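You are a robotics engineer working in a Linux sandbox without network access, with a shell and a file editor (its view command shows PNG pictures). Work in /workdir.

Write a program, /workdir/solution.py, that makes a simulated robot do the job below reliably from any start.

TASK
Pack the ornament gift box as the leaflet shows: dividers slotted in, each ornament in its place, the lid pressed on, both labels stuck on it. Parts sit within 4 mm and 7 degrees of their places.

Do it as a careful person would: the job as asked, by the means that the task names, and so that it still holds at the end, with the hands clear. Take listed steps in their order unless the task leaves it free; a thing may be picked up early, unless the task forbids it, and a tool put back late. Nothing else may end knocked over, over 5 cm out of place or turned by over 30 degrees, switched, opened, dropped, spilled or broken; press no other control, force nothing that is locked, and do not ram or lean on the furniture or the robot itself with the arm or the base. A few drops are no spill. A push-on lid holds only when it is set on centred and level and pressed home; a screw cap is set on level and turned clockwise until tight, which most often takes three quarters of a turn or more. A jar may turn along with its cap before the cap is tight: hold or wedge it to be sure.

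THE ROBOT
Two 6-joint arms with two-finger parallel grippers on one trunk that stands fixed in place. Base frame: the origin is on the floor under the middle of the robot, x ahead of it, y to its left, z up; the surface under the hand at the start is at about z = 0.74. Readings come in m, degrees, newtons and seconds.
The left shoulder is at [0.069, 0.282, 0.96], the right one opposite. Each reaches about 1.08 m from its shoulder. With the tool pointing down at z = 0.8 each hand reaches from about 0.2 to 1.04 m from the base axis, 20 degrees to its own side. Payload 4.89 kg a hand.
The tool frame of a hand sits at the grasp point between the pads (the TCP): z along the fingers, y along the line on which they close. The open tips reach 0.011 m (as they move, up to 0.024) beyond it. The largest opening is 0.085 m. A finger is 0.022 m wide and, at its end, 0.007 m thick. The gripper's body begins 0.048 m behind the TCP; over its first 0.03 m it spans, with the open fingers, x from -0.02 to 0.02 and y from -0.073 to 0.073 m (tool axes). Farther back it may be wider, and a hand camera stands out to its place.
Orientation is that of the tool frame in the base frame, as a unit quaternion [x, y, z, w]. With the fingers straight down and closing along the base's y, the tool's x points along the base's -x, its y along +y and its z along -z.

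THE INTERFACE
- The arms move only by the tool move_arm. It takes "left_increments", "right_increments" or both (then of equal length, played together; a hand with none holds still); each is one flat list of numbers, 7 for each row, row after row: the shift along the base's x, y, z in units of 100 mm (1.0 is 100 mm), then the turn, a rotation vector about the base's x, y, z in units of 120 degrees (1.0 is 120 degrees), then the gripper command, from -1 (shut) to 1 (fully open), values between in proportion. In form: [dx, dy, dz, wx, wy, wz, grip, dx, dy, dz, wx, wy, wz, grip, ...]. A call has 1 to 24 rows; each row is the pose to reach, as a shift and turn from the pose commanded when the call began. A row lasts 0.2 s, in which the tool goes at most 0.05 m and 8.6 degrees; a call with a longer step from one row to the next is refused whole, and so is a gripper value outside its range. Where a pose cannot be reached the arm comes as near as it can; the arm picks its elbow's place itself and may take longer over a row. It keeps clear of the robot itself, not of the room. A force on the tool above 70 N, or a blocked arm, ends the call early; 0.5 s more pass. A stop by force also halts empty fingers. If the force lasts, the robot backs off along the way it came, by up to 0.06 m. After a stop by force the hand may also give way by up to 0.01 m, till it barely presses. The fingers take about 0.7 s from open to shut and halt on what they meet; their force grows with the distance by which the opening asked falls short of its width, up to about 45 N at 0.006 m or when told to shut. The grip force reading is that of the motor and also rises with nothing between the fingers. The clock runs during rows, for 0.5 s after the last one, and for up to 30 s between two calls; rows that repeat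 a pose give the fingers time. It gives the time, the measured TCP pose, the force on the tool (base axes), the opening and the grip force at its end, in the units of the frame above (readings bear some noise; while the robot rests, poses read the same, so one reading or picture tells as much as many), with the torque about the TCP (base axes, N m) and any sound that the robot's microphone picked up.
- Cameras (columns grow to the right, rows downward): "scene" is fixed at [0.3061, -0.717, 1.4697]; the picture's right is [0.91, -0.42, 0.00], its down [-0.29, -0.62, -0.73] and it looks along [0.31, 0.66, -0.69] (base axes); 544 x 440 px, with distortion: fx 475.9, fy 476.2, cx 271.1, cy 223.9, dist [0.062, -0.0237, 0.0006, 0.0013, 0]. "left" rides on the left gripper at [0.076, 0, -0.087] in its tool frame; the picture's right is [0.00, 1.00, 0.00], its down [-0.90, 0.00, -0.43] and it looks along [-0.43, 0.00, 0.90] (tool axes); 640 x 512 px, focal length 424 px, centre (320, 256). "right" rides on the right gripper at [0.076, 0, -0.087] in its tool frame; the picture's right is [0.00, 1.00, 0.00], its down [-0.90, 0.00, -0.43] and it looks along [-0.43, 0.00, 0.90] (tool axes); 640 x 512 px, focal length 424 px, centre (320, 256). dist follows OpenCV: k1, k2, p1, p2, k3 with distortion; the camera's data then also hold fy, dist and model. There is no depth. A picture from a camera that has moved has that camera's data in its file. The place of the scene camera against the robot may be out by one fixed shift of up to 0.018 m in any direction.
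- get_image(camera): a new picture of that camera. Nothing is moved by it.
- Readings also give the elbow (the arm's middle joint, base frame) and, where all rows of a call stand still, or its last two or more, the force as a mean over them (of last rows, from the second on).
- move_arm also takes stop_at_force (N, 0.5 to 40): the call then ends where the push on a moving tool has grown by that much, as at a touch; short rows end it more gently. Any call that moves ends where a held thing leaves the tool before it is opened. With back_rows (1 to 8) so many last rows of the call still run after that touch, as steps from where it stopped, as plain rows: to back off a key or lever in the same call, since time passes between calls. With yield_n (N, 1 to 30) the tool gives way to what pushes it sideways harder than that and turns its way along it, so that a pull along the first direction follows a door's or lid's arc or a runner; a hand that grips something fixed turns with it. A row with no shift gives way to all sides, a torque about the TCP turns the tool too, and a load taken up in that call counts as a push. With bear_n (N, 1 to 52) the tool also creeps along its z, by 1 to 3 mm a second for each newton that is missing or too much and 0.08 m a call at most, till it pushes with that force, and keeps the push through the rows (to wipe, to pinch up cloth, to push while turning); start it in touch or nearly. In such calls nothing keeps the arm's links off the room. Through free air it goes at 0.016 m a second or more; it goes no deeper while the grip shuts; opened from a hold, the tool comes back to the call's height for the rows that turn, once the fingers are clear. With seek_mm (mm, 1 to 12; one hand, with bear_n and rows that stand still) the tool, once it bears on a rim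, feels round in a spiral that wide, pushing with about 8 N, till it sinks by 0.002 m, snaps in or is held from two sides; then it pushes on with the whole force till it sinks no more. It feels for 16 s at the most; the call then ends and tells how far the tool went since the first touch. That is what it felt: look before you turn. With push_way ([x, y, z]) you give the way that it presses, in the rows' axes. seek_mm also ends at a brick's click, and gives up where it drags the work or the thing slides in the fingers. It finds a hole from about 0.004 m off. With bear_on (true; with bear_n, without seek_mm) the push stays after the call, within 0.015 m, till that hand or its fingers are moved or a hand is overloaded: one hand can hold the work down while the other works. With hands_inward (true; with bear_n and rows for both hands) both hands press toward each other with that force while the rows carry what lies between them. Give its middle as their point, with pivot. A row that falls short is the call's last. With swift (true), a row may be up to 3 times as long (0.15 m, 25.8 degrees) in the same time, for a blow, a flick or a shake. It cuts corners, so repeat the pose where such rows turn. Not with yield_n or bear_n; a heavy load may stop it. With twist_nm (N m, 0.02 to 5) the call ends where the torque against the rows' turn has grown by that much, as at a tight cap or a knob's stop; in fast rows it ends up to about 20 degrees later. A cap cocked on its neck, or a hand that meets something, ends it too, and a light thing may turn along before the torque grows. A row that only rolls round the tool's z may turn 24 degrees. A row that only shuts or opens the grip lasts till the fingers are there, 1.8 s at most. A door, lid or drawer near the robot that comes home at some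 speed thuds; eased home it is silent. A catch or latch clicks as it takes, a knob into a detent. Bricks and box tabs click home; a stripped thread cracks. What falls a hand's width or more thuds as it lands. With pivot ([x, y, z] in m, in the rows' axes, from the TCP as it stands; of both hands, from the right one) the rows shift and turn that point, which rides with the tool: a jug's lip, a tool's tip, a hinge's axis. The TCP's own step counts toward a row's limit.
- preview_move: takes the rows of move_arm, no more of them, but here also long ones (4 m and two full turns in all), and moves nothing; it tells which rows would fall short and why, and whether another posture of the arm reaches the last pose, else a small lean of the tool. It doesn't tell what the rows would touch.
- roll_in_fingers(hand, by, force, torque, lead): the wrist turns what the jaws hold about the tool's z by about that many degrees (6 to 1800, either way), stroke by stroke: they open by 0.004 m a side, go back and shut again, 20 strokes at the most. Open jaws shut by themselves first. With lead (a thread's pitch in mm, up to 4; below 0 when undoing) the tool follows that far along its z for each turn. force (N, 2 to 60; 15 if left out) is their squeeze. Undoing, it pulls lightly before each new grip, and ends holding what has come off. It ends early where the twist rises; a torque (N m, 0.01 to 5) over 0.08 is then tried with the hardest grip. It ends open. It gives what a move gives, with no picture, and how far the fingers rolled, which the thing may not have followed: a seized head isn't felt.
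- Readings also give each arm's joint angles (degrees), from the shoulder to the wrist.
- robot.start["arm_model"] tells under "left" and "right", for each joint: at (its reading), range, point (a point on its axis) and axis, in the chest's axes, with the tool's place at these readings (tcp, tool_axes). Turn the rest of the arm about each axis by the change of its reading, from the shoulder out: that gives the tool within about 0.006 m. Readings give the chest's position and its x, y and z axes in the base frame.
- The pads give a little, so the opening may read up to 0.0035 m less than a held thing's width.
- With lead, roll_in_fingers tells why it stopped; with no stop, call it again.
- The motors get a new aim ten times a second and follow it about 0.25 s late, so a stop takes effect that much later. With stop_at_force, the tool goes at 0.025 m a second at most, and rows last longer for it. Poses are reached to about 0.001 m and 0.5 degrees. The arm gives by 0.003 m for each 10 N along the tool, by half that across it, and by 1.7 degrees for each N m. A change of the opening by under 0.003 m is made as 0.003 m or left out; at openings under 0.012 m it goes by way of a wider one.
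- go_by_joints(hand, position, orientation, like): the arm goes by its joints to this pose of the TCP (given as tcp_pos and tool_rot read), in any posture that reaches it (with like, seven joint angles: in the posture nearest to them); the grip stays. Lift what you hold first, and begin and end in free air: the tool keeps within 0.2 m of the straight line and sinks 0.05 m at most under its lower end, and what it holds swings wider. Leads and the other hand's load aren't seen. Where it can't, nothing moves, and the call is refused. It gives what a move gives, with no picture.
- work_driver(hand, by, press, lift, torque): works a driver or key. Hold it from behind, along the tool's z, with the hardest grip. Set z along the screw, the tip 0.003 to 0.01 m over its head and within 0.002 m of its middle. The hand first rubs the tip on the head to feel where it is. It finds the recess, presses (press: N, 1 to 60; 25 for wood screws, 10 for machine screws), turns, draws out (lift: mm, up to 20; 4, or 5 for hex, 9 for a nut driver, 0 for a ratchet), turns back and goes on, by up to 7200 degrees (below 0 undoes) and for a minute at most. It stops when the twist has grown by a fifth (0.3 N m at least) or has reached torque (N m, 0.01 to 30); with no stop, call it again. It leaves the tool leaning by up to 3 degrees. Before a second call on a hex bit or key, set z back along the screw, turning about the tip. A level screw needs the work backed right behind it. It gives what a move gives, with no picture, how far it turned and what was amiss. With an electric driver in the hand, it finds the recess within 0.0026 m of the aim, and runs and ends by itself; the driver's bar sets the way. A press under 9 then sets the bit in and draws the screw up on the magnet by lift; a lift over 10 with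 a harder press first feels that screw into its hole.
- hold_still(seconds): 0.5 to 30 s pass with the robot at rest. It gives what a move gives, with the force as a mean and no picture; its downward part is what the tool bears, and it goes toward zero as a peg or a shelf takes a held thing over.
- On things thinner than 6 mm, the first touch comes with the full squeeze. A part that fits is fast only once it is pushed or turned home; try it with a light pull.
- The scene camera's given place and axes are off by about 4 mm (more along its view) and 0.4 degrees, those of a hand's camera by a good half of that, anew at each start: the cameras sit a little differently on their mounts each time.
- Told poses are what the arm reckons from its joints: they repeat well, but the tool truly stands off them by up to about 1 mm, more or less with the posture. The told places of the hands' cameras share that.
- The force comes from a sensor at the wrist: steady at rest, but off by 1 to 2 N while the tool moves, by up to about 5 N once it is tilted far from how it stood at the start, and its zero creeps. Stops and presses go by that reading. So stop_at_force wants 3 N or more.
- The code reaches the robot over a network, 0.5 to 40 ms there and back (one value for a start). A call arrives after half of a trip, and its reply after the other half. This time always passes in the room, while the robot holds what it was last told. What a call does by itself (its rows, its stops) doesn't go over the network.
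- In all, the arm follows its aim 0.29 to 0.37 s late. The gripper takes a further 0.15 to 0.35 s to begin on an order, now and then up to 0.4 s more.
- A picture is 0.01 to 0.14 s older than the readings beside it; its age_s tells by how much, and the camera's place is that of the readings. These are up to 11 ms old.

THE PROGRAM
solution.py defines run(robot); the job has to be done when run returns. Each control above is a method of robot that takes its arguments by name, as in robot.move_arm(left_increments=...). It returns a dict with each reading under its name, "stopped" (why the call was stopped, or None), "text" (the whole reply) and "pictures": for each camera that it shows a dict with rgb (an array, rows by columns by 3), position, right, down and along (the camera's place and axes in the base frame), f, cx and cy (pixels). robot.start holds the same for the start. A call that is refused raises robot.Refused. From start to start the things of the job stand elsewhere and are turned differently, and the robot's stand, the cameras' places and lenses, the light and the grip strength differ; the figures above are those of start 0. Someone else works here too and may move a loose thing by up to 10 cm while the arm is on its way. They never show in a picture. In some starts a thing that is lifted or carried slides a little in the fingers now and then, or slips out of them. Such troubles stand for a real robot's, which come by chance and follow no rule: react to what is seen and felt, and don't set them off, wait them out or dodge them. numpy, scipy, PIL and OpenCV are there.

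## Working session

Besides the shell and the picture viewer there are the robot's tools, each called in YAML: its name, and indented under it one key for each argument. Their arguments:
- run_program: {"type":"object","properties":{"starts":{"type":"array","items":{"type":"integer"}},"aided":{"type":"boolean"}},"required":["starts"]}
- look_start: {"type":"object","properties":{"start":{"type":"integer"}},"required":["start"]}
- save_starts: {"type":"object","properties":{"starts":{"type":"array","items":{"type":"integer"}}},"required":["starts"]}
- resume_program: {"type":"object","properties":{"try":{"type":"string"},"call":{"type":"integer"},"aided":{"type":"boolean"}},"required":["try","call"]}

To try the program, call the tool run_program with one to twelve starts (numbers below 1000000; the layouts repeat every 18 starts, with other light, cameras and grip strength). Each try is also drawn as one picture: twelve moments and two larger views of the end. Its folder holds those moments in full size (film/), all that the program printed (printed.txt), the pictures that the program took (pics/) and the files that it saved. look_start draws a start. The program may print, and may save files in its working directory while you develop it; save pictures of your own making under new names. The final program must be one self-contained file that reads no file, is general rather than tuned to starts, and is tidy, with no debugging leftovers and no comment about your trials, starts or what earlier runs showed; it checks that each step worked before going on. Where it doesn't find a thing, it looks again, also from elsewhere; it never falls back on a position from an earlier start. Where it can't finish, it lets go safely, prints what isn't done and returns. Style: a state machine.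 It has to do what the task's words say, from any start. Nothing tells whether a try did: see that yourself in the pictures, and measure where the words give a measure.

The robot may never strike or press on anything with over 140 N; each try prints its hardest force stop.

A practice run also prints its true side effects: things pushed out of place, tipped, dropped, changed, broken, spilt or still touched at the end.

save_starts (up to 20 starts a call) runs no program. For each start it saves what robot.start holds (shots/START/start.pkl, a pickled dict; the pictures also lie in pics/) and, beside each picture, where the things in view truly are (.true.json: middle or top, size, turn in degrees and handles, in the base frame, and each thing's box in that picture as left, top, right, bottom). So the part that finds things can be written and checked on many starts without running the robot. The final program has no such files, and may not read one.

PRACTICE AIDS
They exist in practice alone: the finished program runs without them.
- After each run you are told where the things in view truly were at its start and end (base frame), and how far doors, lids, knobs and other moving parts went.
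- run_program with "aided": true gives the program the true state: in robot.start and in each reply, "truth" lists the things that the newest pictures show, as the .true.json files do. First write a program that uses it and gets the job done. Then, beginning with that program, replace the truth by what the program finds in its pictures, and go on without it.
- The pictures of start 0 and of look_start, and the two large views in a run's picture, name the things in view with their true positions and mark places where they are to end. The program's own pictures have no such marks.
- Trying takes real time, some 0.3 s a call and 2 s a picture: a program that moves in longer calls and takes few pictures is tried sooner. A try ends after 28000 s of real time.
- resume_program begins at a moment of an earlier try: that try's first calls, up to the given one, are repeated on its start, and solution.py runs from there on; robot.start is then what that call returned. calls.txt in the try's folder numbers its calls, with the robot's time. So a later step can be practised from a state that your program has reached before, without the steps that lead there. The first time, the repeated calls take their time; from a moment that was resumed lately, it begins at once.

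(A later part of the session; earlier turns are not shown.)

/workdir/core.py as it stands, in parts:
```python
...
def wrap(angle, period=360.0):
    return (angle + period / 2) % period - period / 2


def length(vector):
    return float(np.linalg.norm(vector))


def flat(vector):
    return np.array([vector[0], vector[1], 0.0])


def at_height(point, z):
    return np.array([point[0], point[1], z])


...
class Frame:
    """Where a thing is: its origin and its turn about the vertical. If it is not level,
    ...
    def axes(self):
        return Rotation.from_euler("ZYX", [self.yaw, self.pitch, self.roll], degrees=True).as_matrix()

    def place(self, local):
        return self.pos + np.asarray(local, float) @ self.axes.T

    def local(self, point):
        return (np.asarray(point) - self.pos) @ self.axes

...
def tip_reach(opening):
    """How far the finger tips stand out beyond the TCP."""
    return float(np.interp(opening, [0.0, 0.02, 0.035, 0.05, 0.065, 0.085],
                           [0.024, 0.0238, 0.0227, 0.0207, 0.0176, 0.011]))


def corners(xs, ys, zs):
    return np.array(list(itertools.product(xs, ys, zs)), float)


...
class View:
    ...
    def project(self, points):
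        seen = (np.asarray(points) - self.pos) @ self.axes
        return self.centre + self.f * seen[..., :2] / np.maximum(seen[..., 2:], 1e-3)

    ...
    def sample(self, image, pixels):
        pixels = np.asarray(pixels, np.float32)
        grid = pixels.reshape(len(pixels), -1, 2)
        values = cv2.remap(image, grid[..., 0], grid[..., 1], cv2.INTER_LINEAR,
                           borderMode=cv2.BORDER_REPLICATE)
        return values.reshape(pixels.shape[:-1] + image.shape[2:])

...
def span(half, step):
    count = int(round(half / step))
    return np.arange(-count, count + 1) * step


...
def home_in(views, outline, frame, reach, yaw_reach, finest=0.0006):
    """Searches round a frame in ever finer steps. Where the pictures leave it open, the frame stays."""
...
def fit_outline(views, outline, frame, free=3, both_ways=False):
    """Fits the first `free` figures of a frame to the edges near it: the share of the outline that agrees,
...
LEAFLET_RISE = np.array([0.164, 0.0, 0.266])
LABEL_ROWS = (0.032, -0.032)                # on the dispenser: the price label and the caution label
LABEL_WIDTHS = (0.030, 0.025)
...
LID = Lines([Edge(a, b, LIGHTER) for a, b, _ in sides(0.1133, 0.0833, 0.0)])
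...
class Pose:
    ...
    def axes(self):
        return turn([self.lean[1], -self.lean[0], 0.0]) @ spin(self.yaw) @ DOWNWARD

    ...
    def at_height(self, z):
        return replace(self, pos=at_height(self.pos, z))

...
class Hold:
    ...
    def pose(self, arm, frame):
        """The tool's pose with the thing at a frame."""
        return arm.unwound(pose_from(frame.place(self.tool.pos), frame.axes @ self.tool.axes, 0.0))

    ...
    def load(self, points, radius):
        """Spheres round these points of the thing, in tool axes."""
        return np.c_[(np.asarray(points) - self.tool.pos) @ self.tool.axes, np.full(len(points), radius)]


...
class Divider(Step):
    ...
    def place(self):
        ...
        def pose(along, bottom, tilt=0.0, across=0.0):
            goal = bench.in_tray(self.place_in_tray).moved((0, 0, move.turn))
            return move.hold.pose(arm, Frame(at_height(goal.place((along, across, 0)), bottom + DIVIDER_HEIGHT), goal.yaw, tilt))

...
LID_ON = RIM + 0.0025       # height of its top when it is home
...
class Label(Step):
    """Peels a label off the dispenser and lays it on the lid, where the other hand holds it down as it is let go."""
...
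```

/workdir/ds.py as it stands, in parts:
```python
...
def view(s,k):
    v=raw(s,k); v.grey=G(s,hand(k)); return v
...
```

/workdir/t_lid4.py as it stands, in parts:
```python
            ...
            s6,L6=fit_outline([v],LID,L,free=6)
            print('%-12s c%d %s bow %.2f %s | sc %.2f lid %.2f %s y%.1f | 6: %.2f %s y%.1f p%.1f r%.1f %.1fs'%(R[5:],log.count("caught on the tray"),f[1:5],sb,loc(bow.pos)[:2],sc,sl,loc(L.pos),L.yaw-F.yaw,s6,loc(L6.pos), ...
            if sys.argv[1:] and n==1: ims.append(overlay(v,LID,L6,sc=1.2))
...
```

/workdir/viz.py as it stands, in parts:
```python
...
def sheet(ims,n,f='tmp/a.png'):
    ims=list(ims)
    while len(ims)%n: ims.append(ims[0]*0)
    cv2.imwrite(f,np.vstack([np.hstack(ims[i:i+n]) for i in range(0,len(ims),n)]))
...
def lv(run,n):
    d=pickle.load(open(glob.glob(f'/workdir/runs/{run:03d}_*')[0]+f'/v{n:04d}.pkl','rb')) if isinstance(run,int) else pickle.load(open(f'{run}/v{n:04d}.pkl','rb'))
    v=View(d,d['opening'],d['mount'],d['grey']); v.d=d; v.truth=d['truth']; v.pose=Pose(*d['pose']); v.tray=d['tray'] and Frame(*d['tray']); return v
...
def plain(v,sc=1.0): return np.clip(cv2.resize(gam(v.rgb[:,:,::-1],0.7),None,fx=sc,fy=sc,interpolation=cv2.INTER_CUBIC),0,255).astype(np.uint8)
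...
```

View /workdir/tmp/a.png

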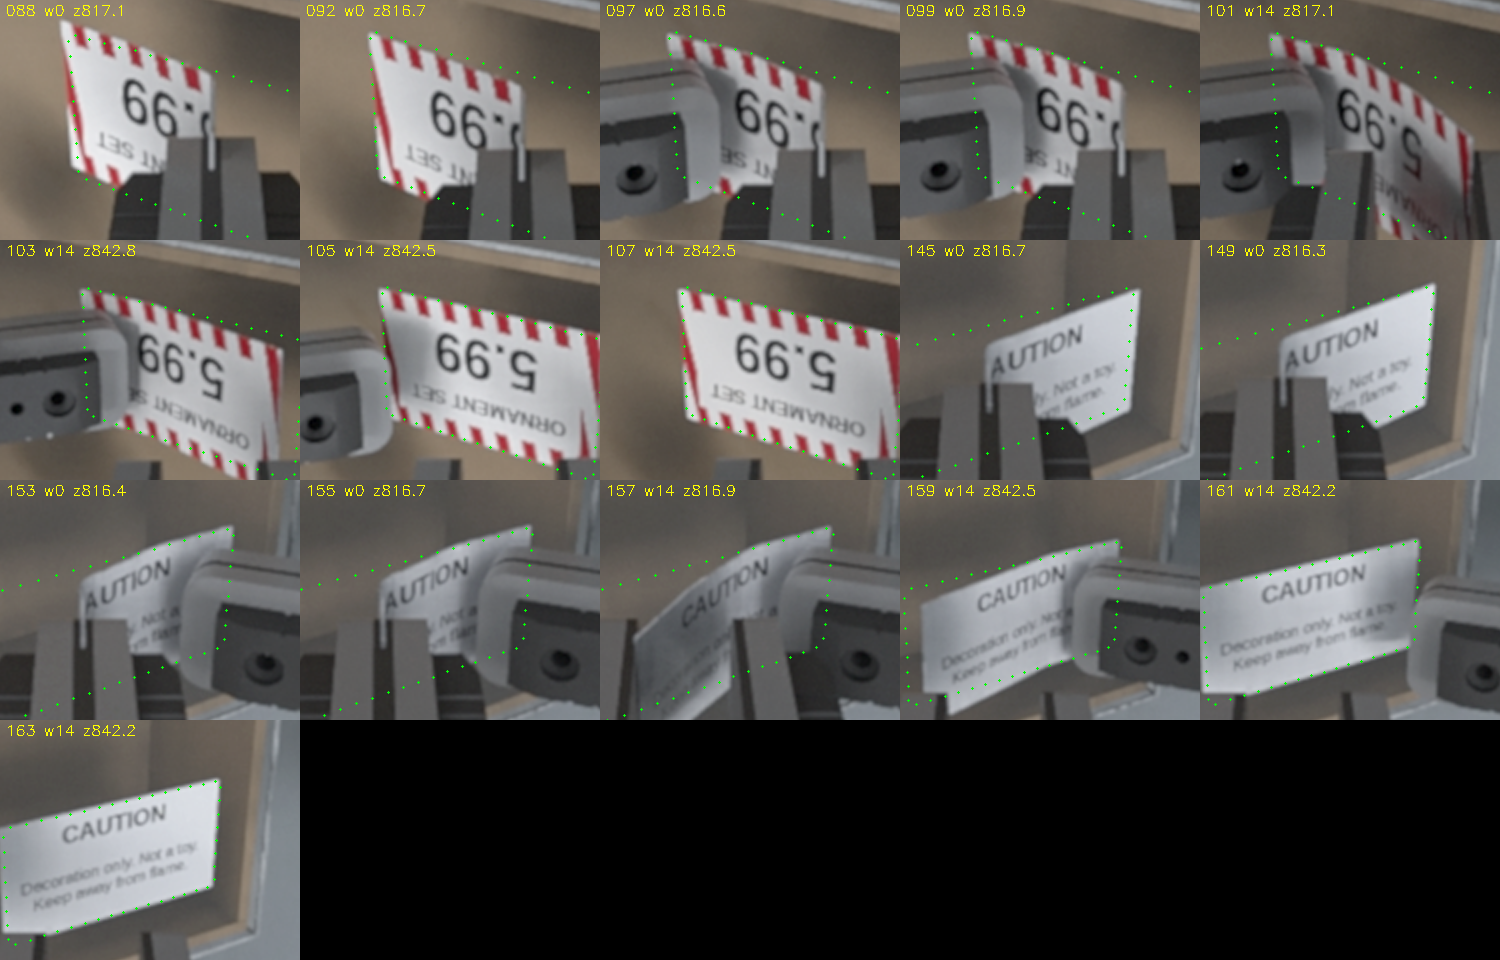

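```bash
cd /workdir && cat > t_tr.py <<'E'
from viz import *
import os,sys,glob
for R in sys.argv[1:]:
  R='runs/'+R; o=''; T=None
  for f in sorted(os.listdir(R)):
    if f[0]=='v' and f.endswith('pkl'):
        d=pickle.load(open(R+'/'+f,'rb'))
        if 'label' in d['tag'][0] or d['tag']==('the lid','check'):
            v=lv(R,int(f[1:5])); L=Frame(at_height(v.tray.pos,LID_ON),v.tray.yaw); T=T or L
            if length(flat(v.pos-L.pos))>.25: continue
            sc,L=home_in([v],LID,L,.015,4.); s2,L=fit_outline([v],LID,L,both_ways=True)
            if s2>.3: o+=' %s%s:%.0f,%.0f'%(f[2:5],d['tag'][1][:2],*(T.local(L.pos)[:2]*1000))
  print(R[5:],o)
E
python3 t_tr.py 075_start5 075_start16 075_start8 074_start15 073_start5 073_start15 073_start16 073_start8; grep -B3 -A3 "fell short" runs/075_start15/log.txt; tail -22 runs/075_start15/moves.txt | cut -c1-130 | head -12
```

```text
075_start5  065ch:0,-0 074pi:-0,-0 084pl:-1,-0 088pl:-0,-0 092pl:-9,4 141pl:-8,4
075_start16  074pi:-1,-1 084pl:-1,-2 088pl:-1,-1 092pl:-2,-1 102pl:-2,-1 104pl:-2,-1 106pl:-2,-1 141pl:-3,-1 149pl:-5,-3 155pl:-5,-3 161pl:-5,-3 163pl:-4,-3 181ch:-2,-4
075_start8  065ch:0,0 073pi:-0,0 083pl:-0,0 087pl:0,0 099pl:-6,1 124pi:2,1 134pl:1,1 138pl:1,1 143pl:1,1 145pl:1,1 147pl:1,1 149pl:1,1 151pl:1,1 153pl:-6,1 171ch:2,1
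074_start15  140pi:-0,-0 150pl:-1,0 154pl:-1,0 168pl:-1,0 185ch:-0,0 201pl:-1,-0 236ch:0,-1
073_start5  117pi:0,-1 127pl:-1,-1 131pl:-0,-1 156ch:-0,-1 172pl:-1,-1
073_start15  131ch:-1,-0 140pi:-1,-0 150pl:-2,0 154pl:-2,0 199pl:-10,0 203pl:-10,0 207pl:-15,-1 232ch:-14,-1
073_start16  088ch:-0,-0 097pi:-1,-0 107pl:-1,-1 111pl:-0,-1 137ch:1,-0 144pi:-1,-1 154pl:-1,-1 158pl:-1,-1
073_start8  108ch:-0,0 116pi:0,0 126pl:-0,0 130pl:-1,1 169pi:-2,-1 179pl:-2,-0 183pl:-2,-0 210ch:-1,-1
#18 the caution label  @122 t=257
   find>pick @124 cpu 0
   pick>place @135 cpu 2 right lean 45 yaw 53 open 33 w 0.4 
the caution label: the right arm fell short
   recover>place @148 cpu 0
the caution label: the right arm has no free way
   recover>place @148 cpu 0
-- the caution label place
136 r t286 [431.7 -46.7 880. ] F [-0.8  0.  -0.2] T [  10. -130.  -60.] w 0.4 rows 22 stop None 
137 r t288 [424.2   1.2 865.3] F [-0.1  0.9 -0.3] T [-80. -30. -20.] w 0.4 rows 7 stop None 
139 r t291 [424.1   1.1 865.1] F [-0.8  0.8 -0.8] T [-60. -90. -50.] w 0.4 rows 3 stop None 
140 r t292 [424.3   1.1 846.9] F [-1.   0.7 -0.1] T [ -60. -140.  -50.] w 0.4 rows 3 stop None 
141 r t296 [436.3  -9.  816.7] F [-1.   1.1 -0.1] T [-110. -110.  -20.] w 0.4 rows 17 stop None 
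143 r t301 [423.4   1.7 864.9] F [-0.9  1.2 -1.5] T [-70. -70. -60.] w 0.4 rows 22 stop None 
144 r t306 [424.6   1.4 865.5] F [-1.1  0.9 -0.8] T [ -70. -130.  -70.] w 0.4 rows 22 stop None 
145 r t312 [425.2   2.5 865.5] F [-0.2  0.5 -1. ] T [ 20.   0. -60.] w 0.4 rows 22 stop None 
146 r t312 [425.7   3.5 865.6] F [-0.6  0.5 -0.9] T [-10. -70. -70.] w 0.4 rows 6 stop None 
147 r t313 [425.7   3.5 865.6] F [-0.3  0.3 -1. ] T [ 20. -20. -60.] w 0.4 rows 2 stop None 
148 r t314 [424.9   4.  864.3] F [-0.6  0.9 -0.6] T [-70. -70. -60.] w 0.4 rows 6 stop None 
```

```bash
cd /workdir; cat > t_stub.py <<'E'
from viz import *
import os,sys,glob,re
ims=[]
for R in sorted(glob.glob('runs/073*')+glob.glob('runs/075*')):
  done=set(); last=None
  for f in sorted(os.listdir(R)):
    if f[0]=='v' and f.endswith('pkl'):
        d=pickle.load(open(R+'/'+f,'rb'))
        if 'label' in d['tag'][0] and d['tag'][1]=='place' and d['tag'][0] not in done:
            v=lv(R,int(f[1:5])); i=int('caution' in d['tag'][0]); st=Label(None,'',i)
            if d['pose'][0][2]>.83: last=v; continue
            done.add(d['tag'][0])
            g=min((Frame(Frame(at_height(v.tray.pos,LID_ON),v.tray.yaw+t).place((*st.PLACES[i],0)),v.tray.yaw+t) for t in (0,180)),key=lambda g:length(g.pos-v.pose.pos))
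            s,L=home_in([v],st.free_end,g,.008,6.,.0004); e=g.local(L.place((.025,0,0)))*1000
            row=[]
            for u in (last,v):
                A=u.pose.axes; tip=u.pose.pos+A[:,2]*.024; w=LABEL_WIDTHS[i]/2
                zs=np.arange(-.028,.052,.0002); ys=span(.006,.0002)
                P=tip+A[:,0]*w+zs[::-1,None,None]*A[:,2]+ys[None,:,None]*A[:,1]
                im=u.sample(plain(u),u.project(P)).copy()
                for z in (-.0117,.0383): k=int((.052-z)/.0002); im[k,:12]=(0,255,0); im[k,-12:]=(0,255,0)
                row.append(im)
            im=np.hstack(row+[row[0][:,:3]*0]); cv2.putText(im,'%s %s'%(R[14:],'pc'[i]),(2,290),0,.45,(0,255,255)); cv2.putText(im,'%.1f %.1f'%(e[0]-25,e[1]*np.sign(wrap(v.pose.yaw-g.yaw))*-1),(2,393),0,.45,(0,255,255)); ims.append(im)
sheet(ims,10)
E
python3 t_stub.py
```

```text
(no output)
```

View /workdir/tmp/a.png

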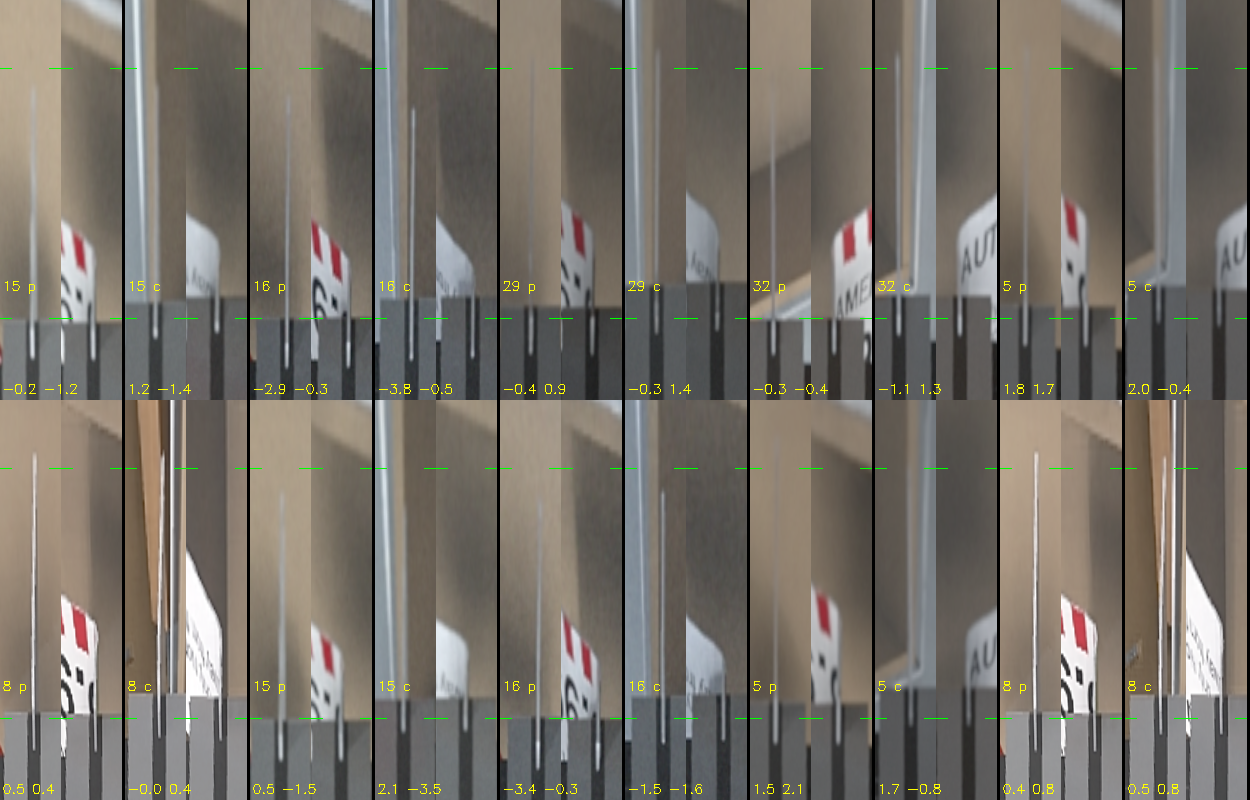

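```bash
cd /workdir && cat > t_stub2.py <<'E'
from viz import *
import os,sys,glob,re
def depth(view,tool):
    depths=np.arange(0.007,0.026,0.0002)
    pts=tool.pos+corners((0.011,),span(0.001,0.00025),tip_reach(0.)-depths)@tool.axes.T
    light=np.log(view.sample(view.rgb.mean(-1),view.project(pts)).reshape(-1,len(depths)).max(0)+10)
    fall=light[:-8]-light[8:]
    return depths[4+fall.argmax()],fall.max()
rows=[]
for R in sorted(glob.glob('runs/073*')+glob.glob('runs/075*')+glob.glob('runs/074*')):
  done=set(); last=None; pk=[]
  for f in sorted(os.listdir(R)):
    if f[0]=='v' and f.endswith('pkl'):
        d=pickle.load(open(R+'/'+f,'rb'))
        if 'label' in d['tag'][0] and d['tag'][1]=='pick': pk.append(lv(R,int(f[1:5])))
        if 'label' in d['tag'][0] and d['tag'][1]=='place' and d['tag'][0] not in done:
            v=lv(R,int(f[1:5])); i=int('caution' in d['tag'][0]); st=Label(None,'',i)
            if d['pose'][0][2]>.83: last=v; continue
            done.add(d['tag'][0])
            g=min((Frame(Frame(at_height(v.tray.pos,LID_ON),v.tray.yaw+t).place((*st.PLACES[i],0)),v.tray.yaw+t) for t in (0,180)),key=lambda g:length(g.pos-v.pose.pos))
            s,L=home_in([v],st.free_end,g,.008,6.,.0004); e=g.local(L.place((.025,0,0)))*1000
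            D=pickle.load(open(glob.glob(R+'/state1[78].pkl')[0],'rb'))['dispenser']; p=pk[-2]
            fr=home_in([p],st.on_dispenser,D,.004,0.)[1]; f2=fit_outline([p],st.on_dispenser,fr,free=2)[1]; f4=fit_outline([p],st.on_dispenser,fr,free=4)[1]; fe=fit_outline([p],st.end,fr,free=2)[1]
            Lf=Frame(at_height(v.tray.pos,LID_ON),v.tray.yaw); Lf=fit_outline([last],LID,home_in([last],LID,Lf,.004,1.)[1])[1]; ly=(g.local(Lf.pos)-g.local(at_height(v.tray.pos,LID_ON)))*1000
            pt=pk[-1].pose; ty=f2.local(pt.pos+pt.axes[:,2]*.024)[1]-LABEL_ROWS[i]
            print(R[5:],'pc'[i],'side %d'%np.sign(wrap(v.pose.yaw-g.yaw)),'lean %d'%(length(pt.lean)+.5),'depth %.1f %.1f (%.2f)'%(depth(pk[-1],pk[-1].pose)[0]*1000,depth(last,last.pose)[0]*1000,depth(last,last.pose)[1]),'x %.1f y %.1f yaw %.1f'%(e[0]-25,e[1],L.yaw-g.yaw),'f4',(f2.local(f4.pos)*1000).round(1),'end',(f2.local(fe.pos)[:2]*1000).round(1),'lid',ly[:2].round(1),'ty %.1f'%(ty*1000))
            rows.append((depth(last,last.pose)[0]*1000,e[0]-25))
r=np.array(rows); c=np.polyfit(r[:,0],r[:,1],1); print(c,np.std(r[:,1]-np.polyval(c,r[:,0])),-c[1]/c[0])
E
python3 t_stub2.py
```

```text
073_start15 p side 1 lean 45 depth 11.2 13.4 (1.13) x -0.2 y 1.2 yaw -0.8 f4 [-0.8  0.1  0.6] end [-0.1 -0.1] lid [-0.6  0.2] ty 0.2
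073_start15 c side 1 lean 45 depth 11.2 13.4 (1.38) x 1.2 y 1.4 yaw 0.1 f4 [-0.6 -0.5  0.6] end [-0.1  0.1] lid [-0.7  0. ] ty 0.1
073_start16 p side 1 lean 45 depth 13.2 15.2 (0.38) x -2.9 y 0.3 yaw -2.7 f4 [ 0. -0. -0.] end [ 0.3 -0.3] lid [-0.5 -0.4] ty 0.6
073_start16 c side 1 lean 38 depth 14.8 17.8 (0.57) x -3.8 y 0.5 yaw -1.8 f4 [-0.2 -0.2  0.2] end [0.1 0.1] lid [-0.6 -0.1] ty 0.4
073_start29 p side 1 lean 38 depth 14.4 12.8 (1.26) x -0.4 y -0.9 yaw -0.9 f4 [-1.2 -1.   1.1] end [-0.2 -0.8] lid [-0.1 -0.2] ty 0.0
073_start29 c side 1 lean 30 depth 13.6 12.2 (0.91) x -0.3 y -1.4 yaw 0.0 f4 [-0.7 -0.4  1. ] end [ 0.3 -0.3] lid [-0.2 -0.2] ty 0.5
073_start32 p side -1 lean 45 depth 12.6 12.0 (0.17) x -0.3 y -0.4 yaw 0.9 f4 [-0.3  0.1  0.2] end [0.3 0.3] lid [-0.7  0.5] ty 0.7
073_start32 c side -1 lean 45 depth 12.8 11.8 (0.42) x -1.1 y 1.3 yaw 0.9 f4 [-0.4  0.1  0.2] end [-0.1  0.7] lid [-0.8  0.7] ty -0.1
073_start5 p side 1 lean 45 depth 13.2 10.8 (0.54) x 1.8 y -1.7 yaw -0.9 f4 [-0.8  0.1  0.6] end [ 0.  -0.3] lid [-0.7  0.3] ty 0.3
073_start5 c side -1 lean 45 depth 10.4 10.0 (0.31) x 2.0 y -0.4 yaw 0.0 f4 [-0.9 -0.   0.7] end [-0.3 -0.5] lid [-0.9  0.7] ty -0.1
073_start8 p side 1 lean 45 depth 12.4 11.8 (0.26) x 0.5 y -0.4 yaw -1.8 f4 [ 1.6  1.  -1.3] end [0.8 0.1] lid [-0.3 -0.1] ty 0.0
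073_start8 c side 1 lean 45 depth 14.0 8.6 (0.22) x -0.0 y -0.4 yaw -0.9 f4 [ 0.  -0.2 -0.1] end [0.2 0.3] lid [-0.3  0.4] ty 0.3
074_start15 p side 1 lean 45 depth 11.8 14.0 (1.20) x 0.0 y -0.5 yaw -2.7 f4 [-0.6  0.   0.4] end [ 0.  -0.3] lid [-0.5  0.3] ty 0.6
074_start15 c side -1 lean 45 depth 14.2 11.4 (0.89) x 0.1 y 1.8 yaw 2.6 f4 [-0.7  0.3  0.5] end [-0.2  0.8] lid [-0.9  0.3] ty 0.9
075_start15 p side 1 lean 30 depth 11.2 14.2 (1.34) x 0.5 y 1.5 yaw 0.0 f4 [-0.7 -0.3  0.8] end [ 0.2 -0.3] lid [-0.2 -0.1] ty 0.0
075_start15 c side 1 lean 45 depth 10.8 11.8 (0.83) x 2.1 y 3.5 yaw 2.8 f4 [-0.8 -0.4  0.7] end [ 0.2 -0.1] lid [-0.1 -0.3] ty 0.2
075_start16 p side 1 lean 45 depth 13.4 15.0 (0.03) x -3.4 y 0.3 yaw -3.5 f4 [ 0.2 -0.  -0.2] end [ 0.4 -0.5] lid [-0.5 -0.7] ty 0.5
075_start16 c side 1 lean 38 depth 11.8 14.8 (0.07) x -1.5 y 1.6 yaw 0.0 f4 [-0.2 -0.1  0.2] end [ 0.1 -0. ] lid [-0.9 -0.6] ty -0.1
075_start5 p side 1 lean 45 depth 13.2 10.2 (0.59) x 1.5 y -2.1 yaw -0.9 f4 [-1.2 -0.6  0.9] end [ 0.  -0.1] lid [-0.6  0.1] ty 0.5
075_start5 c side -1 lean 45 depth 10.0 9.8 (0.31) x 1.7 y -0.8 yaw 0.0 f4 [-0.4 -0.   0.3] end [-0.2  1. ] lid [-0.7  0.3] ty 0.3
075_start8 p side 1 lean 45 depth 13.0 11.4 (0.31) x 0.4 y -0.8 yaw -1.8 f4 [ 1.5  1.  -1.2] end [0.7 0.1] lid [0.1 0. ] ty 0.2
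075_start8 c side 1 lean 45 depth 11.6 12.0 (0.27) x 0.5 y -0.8 yaw -1.8 f4 [ 0.1 -0.2 -0.1] end [0.1 0.4] lid [-0.4  0.2] ty -0.0
[-0.584  7.207] 1.050975592926567 12.340257678317595
```

```bash
cd /workdir && python3 - <<'E'
s=open('t_stub2.py').read()
a=s.index('def depth'); b=s.index('rows=[]')
s=s[:a]+'''IM=[]
def depth(view,tool):
    depths=np.arange(0.0,0.026,0.0002)
    pts=tool.pos+corners((0.011,),span(0.003,0.0002),tip_reach(0.)-depths)@tool.axes.T
    light=np.log(view.sample(view.rgb.mean(-1),view.project(pts)).reshape(-1,len(depths))+10)
    ridge=light[4:-4]-np.maximum(light[:-8],light[8:])
    line=ridge[ridge[:,30:50].mean(1).argmax()]; ref=line[30:50].mean()
    d=depths[30+np.cumsum(line[30:]-ref/2).argmax()]
    im=np.clip((light-3)*110,0,255).astype(np.uint8).T.copy(); im[int(d/.0002),:4]=255; IM.append(cv2.resize(im,None,fx=2,fy=2))
    return d,ref
'''+s[b:]
s=s.replace("'f4',(f2.local(f4.pos)*1000).round(1),'end',(f2.local(fe.pos)[:2]*1000).round(1),'lid',ly[:2].round(1),'ty %.1f'%(ty*1000))",")").replace("depth(last,last.pose)[0]*1000,depth(last,last.pose)[1]","(dl:=depth(last,last.pose))[0]*1000,dl[1]").replace("rows.append((depth(last,last.pose)[0]*1000","rows.append((dl[0]*1000")
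s+="sheet(IM,22)\n"
open('t_stub2.py','w').write(s)
E
python3 t_stub2.py
```

```text
073_start15 p side 1 lean 45 depth 11.2 13.8 (1.17) x -0.2 y 1.2 yaw -0.8
073_start15 c side 1 lean 45 depth 11.4 13.6 (0.98) x 1.2 y 1.4 yaw 0.1
073_start16 p side 1 lean 45 depth 13.2 15.8 (1.36) x -2.9 y 0.3 yaw -2.7
073_start16 c side 1 lean 38 depth 15.0 18.0 (1.37) x -3.8 y 0.5 yaw -1.8
073_start29 p side 1 lean 38 depth 14.6 12.8 (1.23) x -0.4 y -0.9 yaw -0.9
073_start29 c side 1 lean 30 depth 13.6 12.4 (1.03) x -0.3 y -1.4 yaw 0.0
073_start32 p side -1 lean 45 depth 13.0 12.6 (1.40) x -0.3 y -0.4 yaw 0.9
073_start32 c side -1 lean 45 depth 13.2 12.8 (1.37) x -1.1 y 1.3 yaw 0.9
073_start5 p side 1 lean 45 depth 14.0 11.2 (1.11) x 1.8 y -1.7 yaw -0.9
073_start5 c side -1 lean 45 depth 11.0 10.4 (0.99) x 2.0 y -0.4 yaw 0.0
073_start8 p side 1 lean 45 depth 12.8 11.6 (1.17) x 0.5 y -0.4 yaw -1.8
073_start8 c side 1 lean 45 depth 13.6 13.2 (1.29) x -0.0 y -0.4 yaw -0.9
074_start15 p side 1 lean 45 depth 12.0 14.4 (1.07) x 0.0 y -0.5 yaw -2.7
074_start15 c side -1 lean 45 depth 14.6 11.2 (1.00) x 0.1 y 1.8 yaw 2.6
075_start15 p side 1 lean 30 depth 11.4 14.2 (1.04) x 0.5 y 1.5 yaw 0.0
075_start15 c side 1 lean 45 depth 10.8 12.4 (1.04) x 2.1 y 3.5 yaw 2.8
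075_start16 p side 1 lean 45 depth 13.6 16.2 (1.46) x -3.4 y 0.3 yaw -3.5
075_start16 c side 1 lean 38 depth 11.8 14.6 (1.31) x -1.5 y 1.6 yaw 0.0
075_start5 p side 1 lean 45 depth 14.0 11.0 (1.11) x 1.5 y -2.1 yaw -0.9
075_start5 c side -1 lean 45 depth 11.4 11.0 (0.84) x 1.7 y -0.8 yaw 0.0
075_start8 p side 1 lean 45 depth 12.4 11.8 (1.15) x 0.4 y -0.8 yaw -1.8
075_start8 c side 1 lean 45 depth 12.4 12.4 (1.27) x 0.5 y -0.8 yaw -1.8
[-0.734  9.517] 0.8472869773673873 12.958293539535486
```

View /workdir/tmp/a.png

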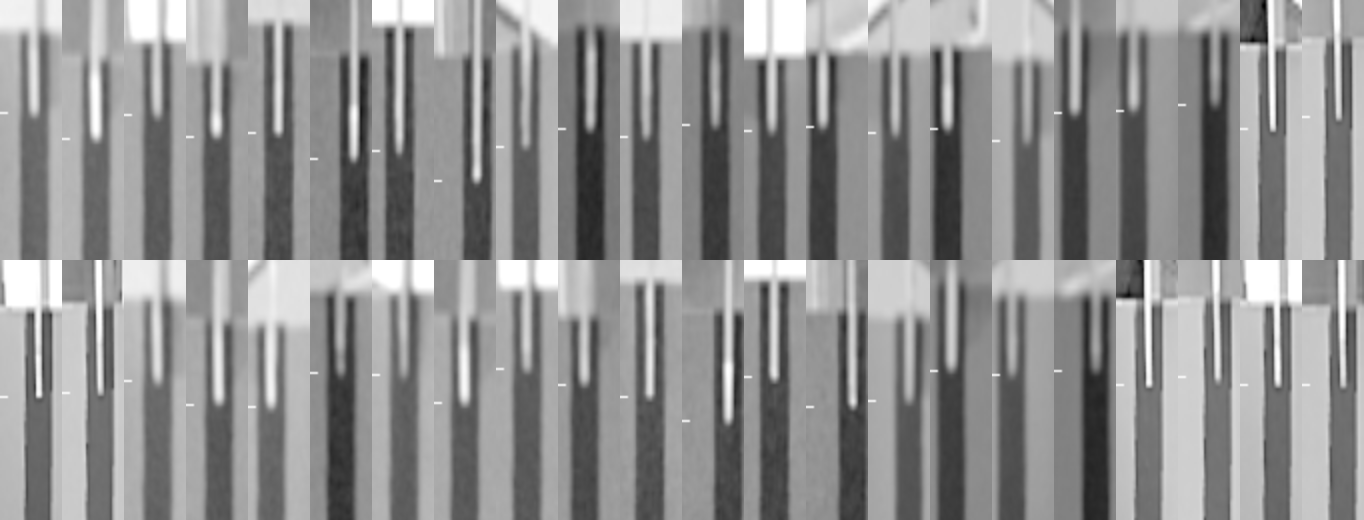

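```bash
cd /workdir && wc -l src/*.py && grep -n "^class \|^def " src/60_lid.py && sed -n '/^class Label/,$p' src/60_lid.py
```

```text
    97 src/10_geometry.py
    93 src/20_view.py
   181 src/25_outline.py
   111 src/26_fixtures.py
   207 src/27_ornaments.py
   103 src/28_fallen.py
   267 src/30_arm.py
   259 src/40_bench.py
   185 src/50_steps.py
   240 src/52_divider.py
   354 src/55_ornament.py
   415 src/60_lid.py
    56 src/70_run.py
  2568 total
9:def spot_bows(view):
22:def fit_bow(view, point):
26:def find_sloping_lid(views, point):
46:class Lid(Step):
200:class Label(Step):
class Label(Step):
    """Peels a label off the dispenser and lays it on the lid, where the other hand holds it down as it is let go."""
    vital = False
    PLACES = ((-0.0683, -0.0522), (0.068, -0.0523))     # on the lid
    FLAP = 0.0333           # from a label's free end to where it bends in front of the fingers
    STUB = 0.005            # from there to the finger tips
    LET_GO = 0.014          # the opening that frees it
    PRESSES = (0.033, 0.016, 0.0)       # openings at which the finger tips together cover its length

    def __init__(self, bench, name, index):
        super().__init__(bench, name)
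        self.index = index
        self.outline = Outline([Edge(a, b, REDDER) for a, b, _ in sides(0.025, LABEL_WIDTHS[index] / 2, 0.0)], 0.003)
        self.end = Outline(LABEL_ENDS[index], 0.002)
        self.free_end = Outline([Edge((a[0], a[1], 0.1 * (0.025 - a[0])), (b[0], b[1], 0.1 * (0.025 - b[0])), REDDER)
                                 for a, b, _ in sides(0.01, LABEL_WIDTHS[index] / 2, 0.0, (0.015, 0.0))[:3]], 0.0015)
        self.on_dispenser = Outline(LABEL_ENDS[index] + DISPENSER_EDGES, 0.003)
        self.carried = False

    def is_on_dispenser(self, view):
        return self.end.shows([view], self.bench.dispenser, 0.001) > 0.3

    def keep_facing(self, frame):
        """The dispenser's new frame, the same way round as before."""
        return Frame(frame.pos, frame.yaw + 180 * (abs(wrap(frame.yaw - self.bench.dispenser.yaw)) > 90))

    def find(self):
        bench = self.bench
        view = bench.look_at(bench.dispenser.pos, 0.24, slant=10)
        score, frame = find_dispenser([view])
        if score < 0.35:
            return State.SEARCH
        bench.dispenser = self.keep_facing(fit_outline([view], DISPENSER, frame)[1])
        if not self.is_on_dispenser(view):
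            raise Trouble("it is neither on the dispenser nor in its place")
        return State.PICK

    def search(self):
        super().search()
        score, frame = find_dispenser(self.bench.views)
        if score > 0.12:
            self.bench.dispenser = self.keep_facing(frame)
        return State.FIND

    def goal(self, index, turned):
        lid = Frame(at_height(self.bench.tray.pos, LID_ON), self.bench.tray.yaw + turned)
        return Frame(lid.place((*self.PLACES[index], 0.0)), lid.yaw)

    def laying(self, arm, goal, tool):
        """Poses from over the lid down to it, the tool turned and leaning as given. The label's free end comes
        straight down on its place and stays there while the fingers go round it, until that end lies flat."""
        lean, poses = length(tool.lean), []
        for angle in np.linspace(90 - lean, 0.4 * lean - 3, 5):
            fold = goal.place(np.array([0.025, 0, 0]) + turn([0, angle, 0]) @ (-self.FLAP, 0, 0))
            poses.append(arm.unwound(tips_at(fold, goal.yaw + tool.yaw, lean * heading(goal.yaw)).backed(self.STUB)))
        return [poses[0].raised(0.025)] + poses

    def holding(self, arm, goal, laid):
        """The pose in which the other hand has a finger tip's edge on the free end, clear of this hand."""
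        bench, other = self.bench, arm.partner
        body = np.vstack([arm.spheres(pose, opening) for pose, opening in (
            (laid, 0.0), (laid, self.LET_GO), (laid.backed(0.03), self.LET_GO))])
        blocks = np.vstack([bench.room(other, laid), block(bench.lid, (0, 0, 0), (0, 0, 0), 0.026)])
        choices = []
        for lean, way, twist in itertools.product((0, 10, 20, 30, 40), goal.yaw + 180 + span(90, 15), (0, 90, 180, 270)):
            to_middle = turn(-lean * heading(way + 90)) @ heading(way) * (0.0065 if twist % 180 else 0.011)
            pose = other.unwound(tips_at(goal.place((0.0185, 0, 0)) + to_middle, way + twist, lean * heading(way)))
            spheres = [other.spheres(p, 0.0) for p in (pose, pose.raised(0.01), pose.raised(0.01).backed(0.04))]
            if all(s is not None for s in spheres):
                spheres = np.vstack(spheres)
                between = np.linalg.norm(spheres[:, None, :3] - body[:, :3], axis=-1) - spheres[:, 3:] - body[:, 3]
                choices.append((-min(between.min(), clearance(blocks, spheres)), len(choices), pose))
        blocks = np.vstack([blocks, bench.clutter()])
        for overlap, _, pose in sorted(choices)[:12]:
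            if overlap < 0 and bench.route(other, pose.raised(0.01).backed(0.04), blocks, other.park):
                return pose
        return None

    def pressing(self, arm, goal, side):
        """Poses just over the label for each opening with which it is pressed on."""
        return [arm.unwound(tips_at(goal.pos + 0.008 * UP, goal.yaw + side, opening=opening)) for opening in self.PRESSES]

    def pinch(self, arm, index, side, lean):
        """The pose in which the fingers close on a label's end."""
        dispenser = self.bench.dispenser
        return arm.unwound(tips_at(dispenser.place((-0.0328, LABEL_ROWS[index], 0.0005)), dispenser.yaw + side,
                                   lean * heading(dispenser.yaw)))

    def find_move(self, index, turned):
        """A way in which a label can be taken and laid, starting with both arms parked; None if there is none."""
        bench, goal = self.bench, self.goal(index, turned)
        for slope, arm, side in itertools.product((30, 45), bench.nearer_first(bench.dispenser.pos), (90, -90)):
            tool = Pose(np.zeros(3), side, (slope, 0, 0))
            poses, room = self.laying(arm, goal, tool), bench.room(arm)
            if not (bench.is_free(arm, poses + [poses[-1].backed(0.03)] + self.pressing(arm, goal, side), 0.033, room)
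                    and self.holding(arm, goal, poses[-1])):
                continue
            for lean in (45, 38, 30):
                pick, opening = self.pinch(arm, index, side, lean), 0.046 * np.cos(np.radians(lean))
                way = bench.route(arm, pick.backed(0.03), room)
                if (way and bench.is_free(arm, [pick, pick.backed(0.03), pick.raised(0.05)], opening,
                                          np.vstack([room, bench.clutter()[2:]]))
                        and self.can_go(arm, pick.backed(0.03), poses[0]) and arm.reaches(*way, pick)):
                    return Move(arm, pick, opening, Hold(tool), turn=turned)
        return None

    def plan(self):
        """The first label settles which way round both go on: so that the arms can do both."""
        bench = self.bench
        for arm in (bench.arm.partner, bench.arm):
            bench.make_way(arm)
        options = [[self.find_move(index, turned) for index in range(self.index, 2)]
                   for turned in ((0, 180) if bench.label_turn is None else (bench.label_turn,))]
        move = max(options, key=lambda moves: sum(
            100 + length(move.pick.lean) - length(move.hold.tool.lean) for move in moves if move))[0]
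        if move is None:
            raise Trouble("no arm can take it")
        return move

    def pick(self):
        bench = self.bench
        self.move = move = self.plan()
        arm = move.arm
        bench.measure_tray(arm)
        bench.travel(arm, move.pick.backed(0.03), opening=move.opening, rest=2)
        view = arm.look()
        score, frame = home_in([view], self.on_dispenser, bench.dispenser, 0.004, 0.0)
        if score < 0.3:
            return State.FIND
        bench.dispenser = fit_outline([view], self.on_dispenser, frame, free=2)[1]
        move.pick = self.pinch(arm, self.index, move.hold.tool.yaw, length(move.pick.lean))
        arm.go(move.pick.backed(0.025), rest=0)
        if arm.touch(move.pick, 5):
            raise Trouble("the fingers met something on the way to it")
        arm.grip(0.0)
        arm.go(move.pick.raised(0.05), step=0.005)
        if self.is_on_dispenser(arm.look()):
            raise Trouble("it did not come off the dispenser")
        self.carried, bench.label_turn = True, move.turn
        return State.PLACE

    def lay(self, goal):
        """Lays the free end on the lid, and anew while it is seen to lie off its place."""
        arm, aim, poses = self.move.arm, goal, []
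        for _ in range(3):
            if poses:
                arm.go(*poses[-2::-1], step=0.003)
            poses = self.laying(arm, aim, self.move.hold.tool)
            arm.go(poses[0], poses[1].raised(0.006), step=0.01, rest=0)
            arm.go(*poses[1:], step=0.003, rest=2)
            share, lying = home_in([arm.look()], self.free_end, goal, 0.007, 8.0, 0.0004)
            if share < 0.45 or length(lying.pos - goal.pos) < 0.0015:
                break
            aim = Frame(aim.pos + goal.pos - lying.pos, aim.yaw + goal.yaw - lying.yaw)

    def place(self):
        bench, move, arm = self.bench, self.move, self.move.arm
        other, side = arm.partner, move.hold.tool.yaw
        bench.travel(arm, self.laying(arm, self.goal(self.index, move.turn), move.hold.tool)[0], rest=2)
        measured = bench.tray
        if bench.track_tray(arm.look()) and length(bench.tray.pos - measured.pos) < 0.0045:
            bench.tray = measured
        else:
            bench.refind_tray(arm)
        goal = self.goal(self.index, move.turn)
        poses = self.laying(arm, goal, move.hold.tool)
        holding = self.holding(arm, goal, poses[-1])
        if holding is None:
            raise Trouble("the other hand cannot hold it down")
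        bench.travel(arm, poses[0], rest=0)
        self.lay(goal)
        holding = self.holding(arm, goal, arm.pose) or holding
        bench.travel(other, holding.raised(0.01).backed(0.04), arm.pose, opening=0.0)
        other.go(holding.raised(0.01), step=0.008, rest=3)
        self.press(other)
        self.carried = False
        arm.grip(self.LET_GO)
        arm.go(arm.pose.backed(0.03), step=0.003)
        other.follow(holding.raised(0.01), step=0.003, rest=0)
        other.go(other.pose.backed(0.04), step=0.01, rest=0)
        for pose, opening in zip(self.pressing(arm, goal, side), self.PRESSES):
            if opening == self.PRESSES[0]:
                bench.travel(arm, pose.raised(0.02), opening=opening)
            arm.go(pose, opening=opening, rest=4)
            self.press(arm)
            arm.follow(pose, step=0.003, rest=0)
        arm.go(arm.pose.at_height(CRUISE))
        return State.CHECK

    def press(self, arm):
        """Leans the finger tips on what is under them, with some 15 N."""
        if not arm.touch(arm.pose.raised(-0.02), 8, step=0.002):
            raise Trouble("the fingers did not meet the lid")
        arm.follow(arm.pose.raised(-0.0065), step=0.0015, rest=4)

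    def check(self):
        bench = self.bench
        if bench.label_turn is None:
            return State.FIND
        goal = self.goal(self.index, bench.label_turn)
        for slant in (0, 25, 45):
            view = bench.look_at((goal.pos + at_height(bench.tray.pos, LID_ON)) / 2, 0.25, slant=slant)
            bench.track_tray(view)
            goal = self.goal(self.index, bench.label_turn)
            share, frame = home_in([view], self.outline, goal, 0.015, 12.0)
            if share > 0.55:
                self.judge(length(frame.pos - goal.pos) / MM, wrap(frame.yaw - goal.yaw))
                self.seen = (share, goal.local(frame.pos) / MM, wrap(frame.yaw - goal.yaw))
                return State.DONE
        return State.FIND

    def recover(self):
        for arm in (self.bench.arm, self.bench.arm.partner):
            if arm.pose.pos[2] < CRUISE - 0.03:
                arm.follow(arm.pose.raised(0.03), step=0.006)
        return State.PLACE if self.carried else State.CHECK
```

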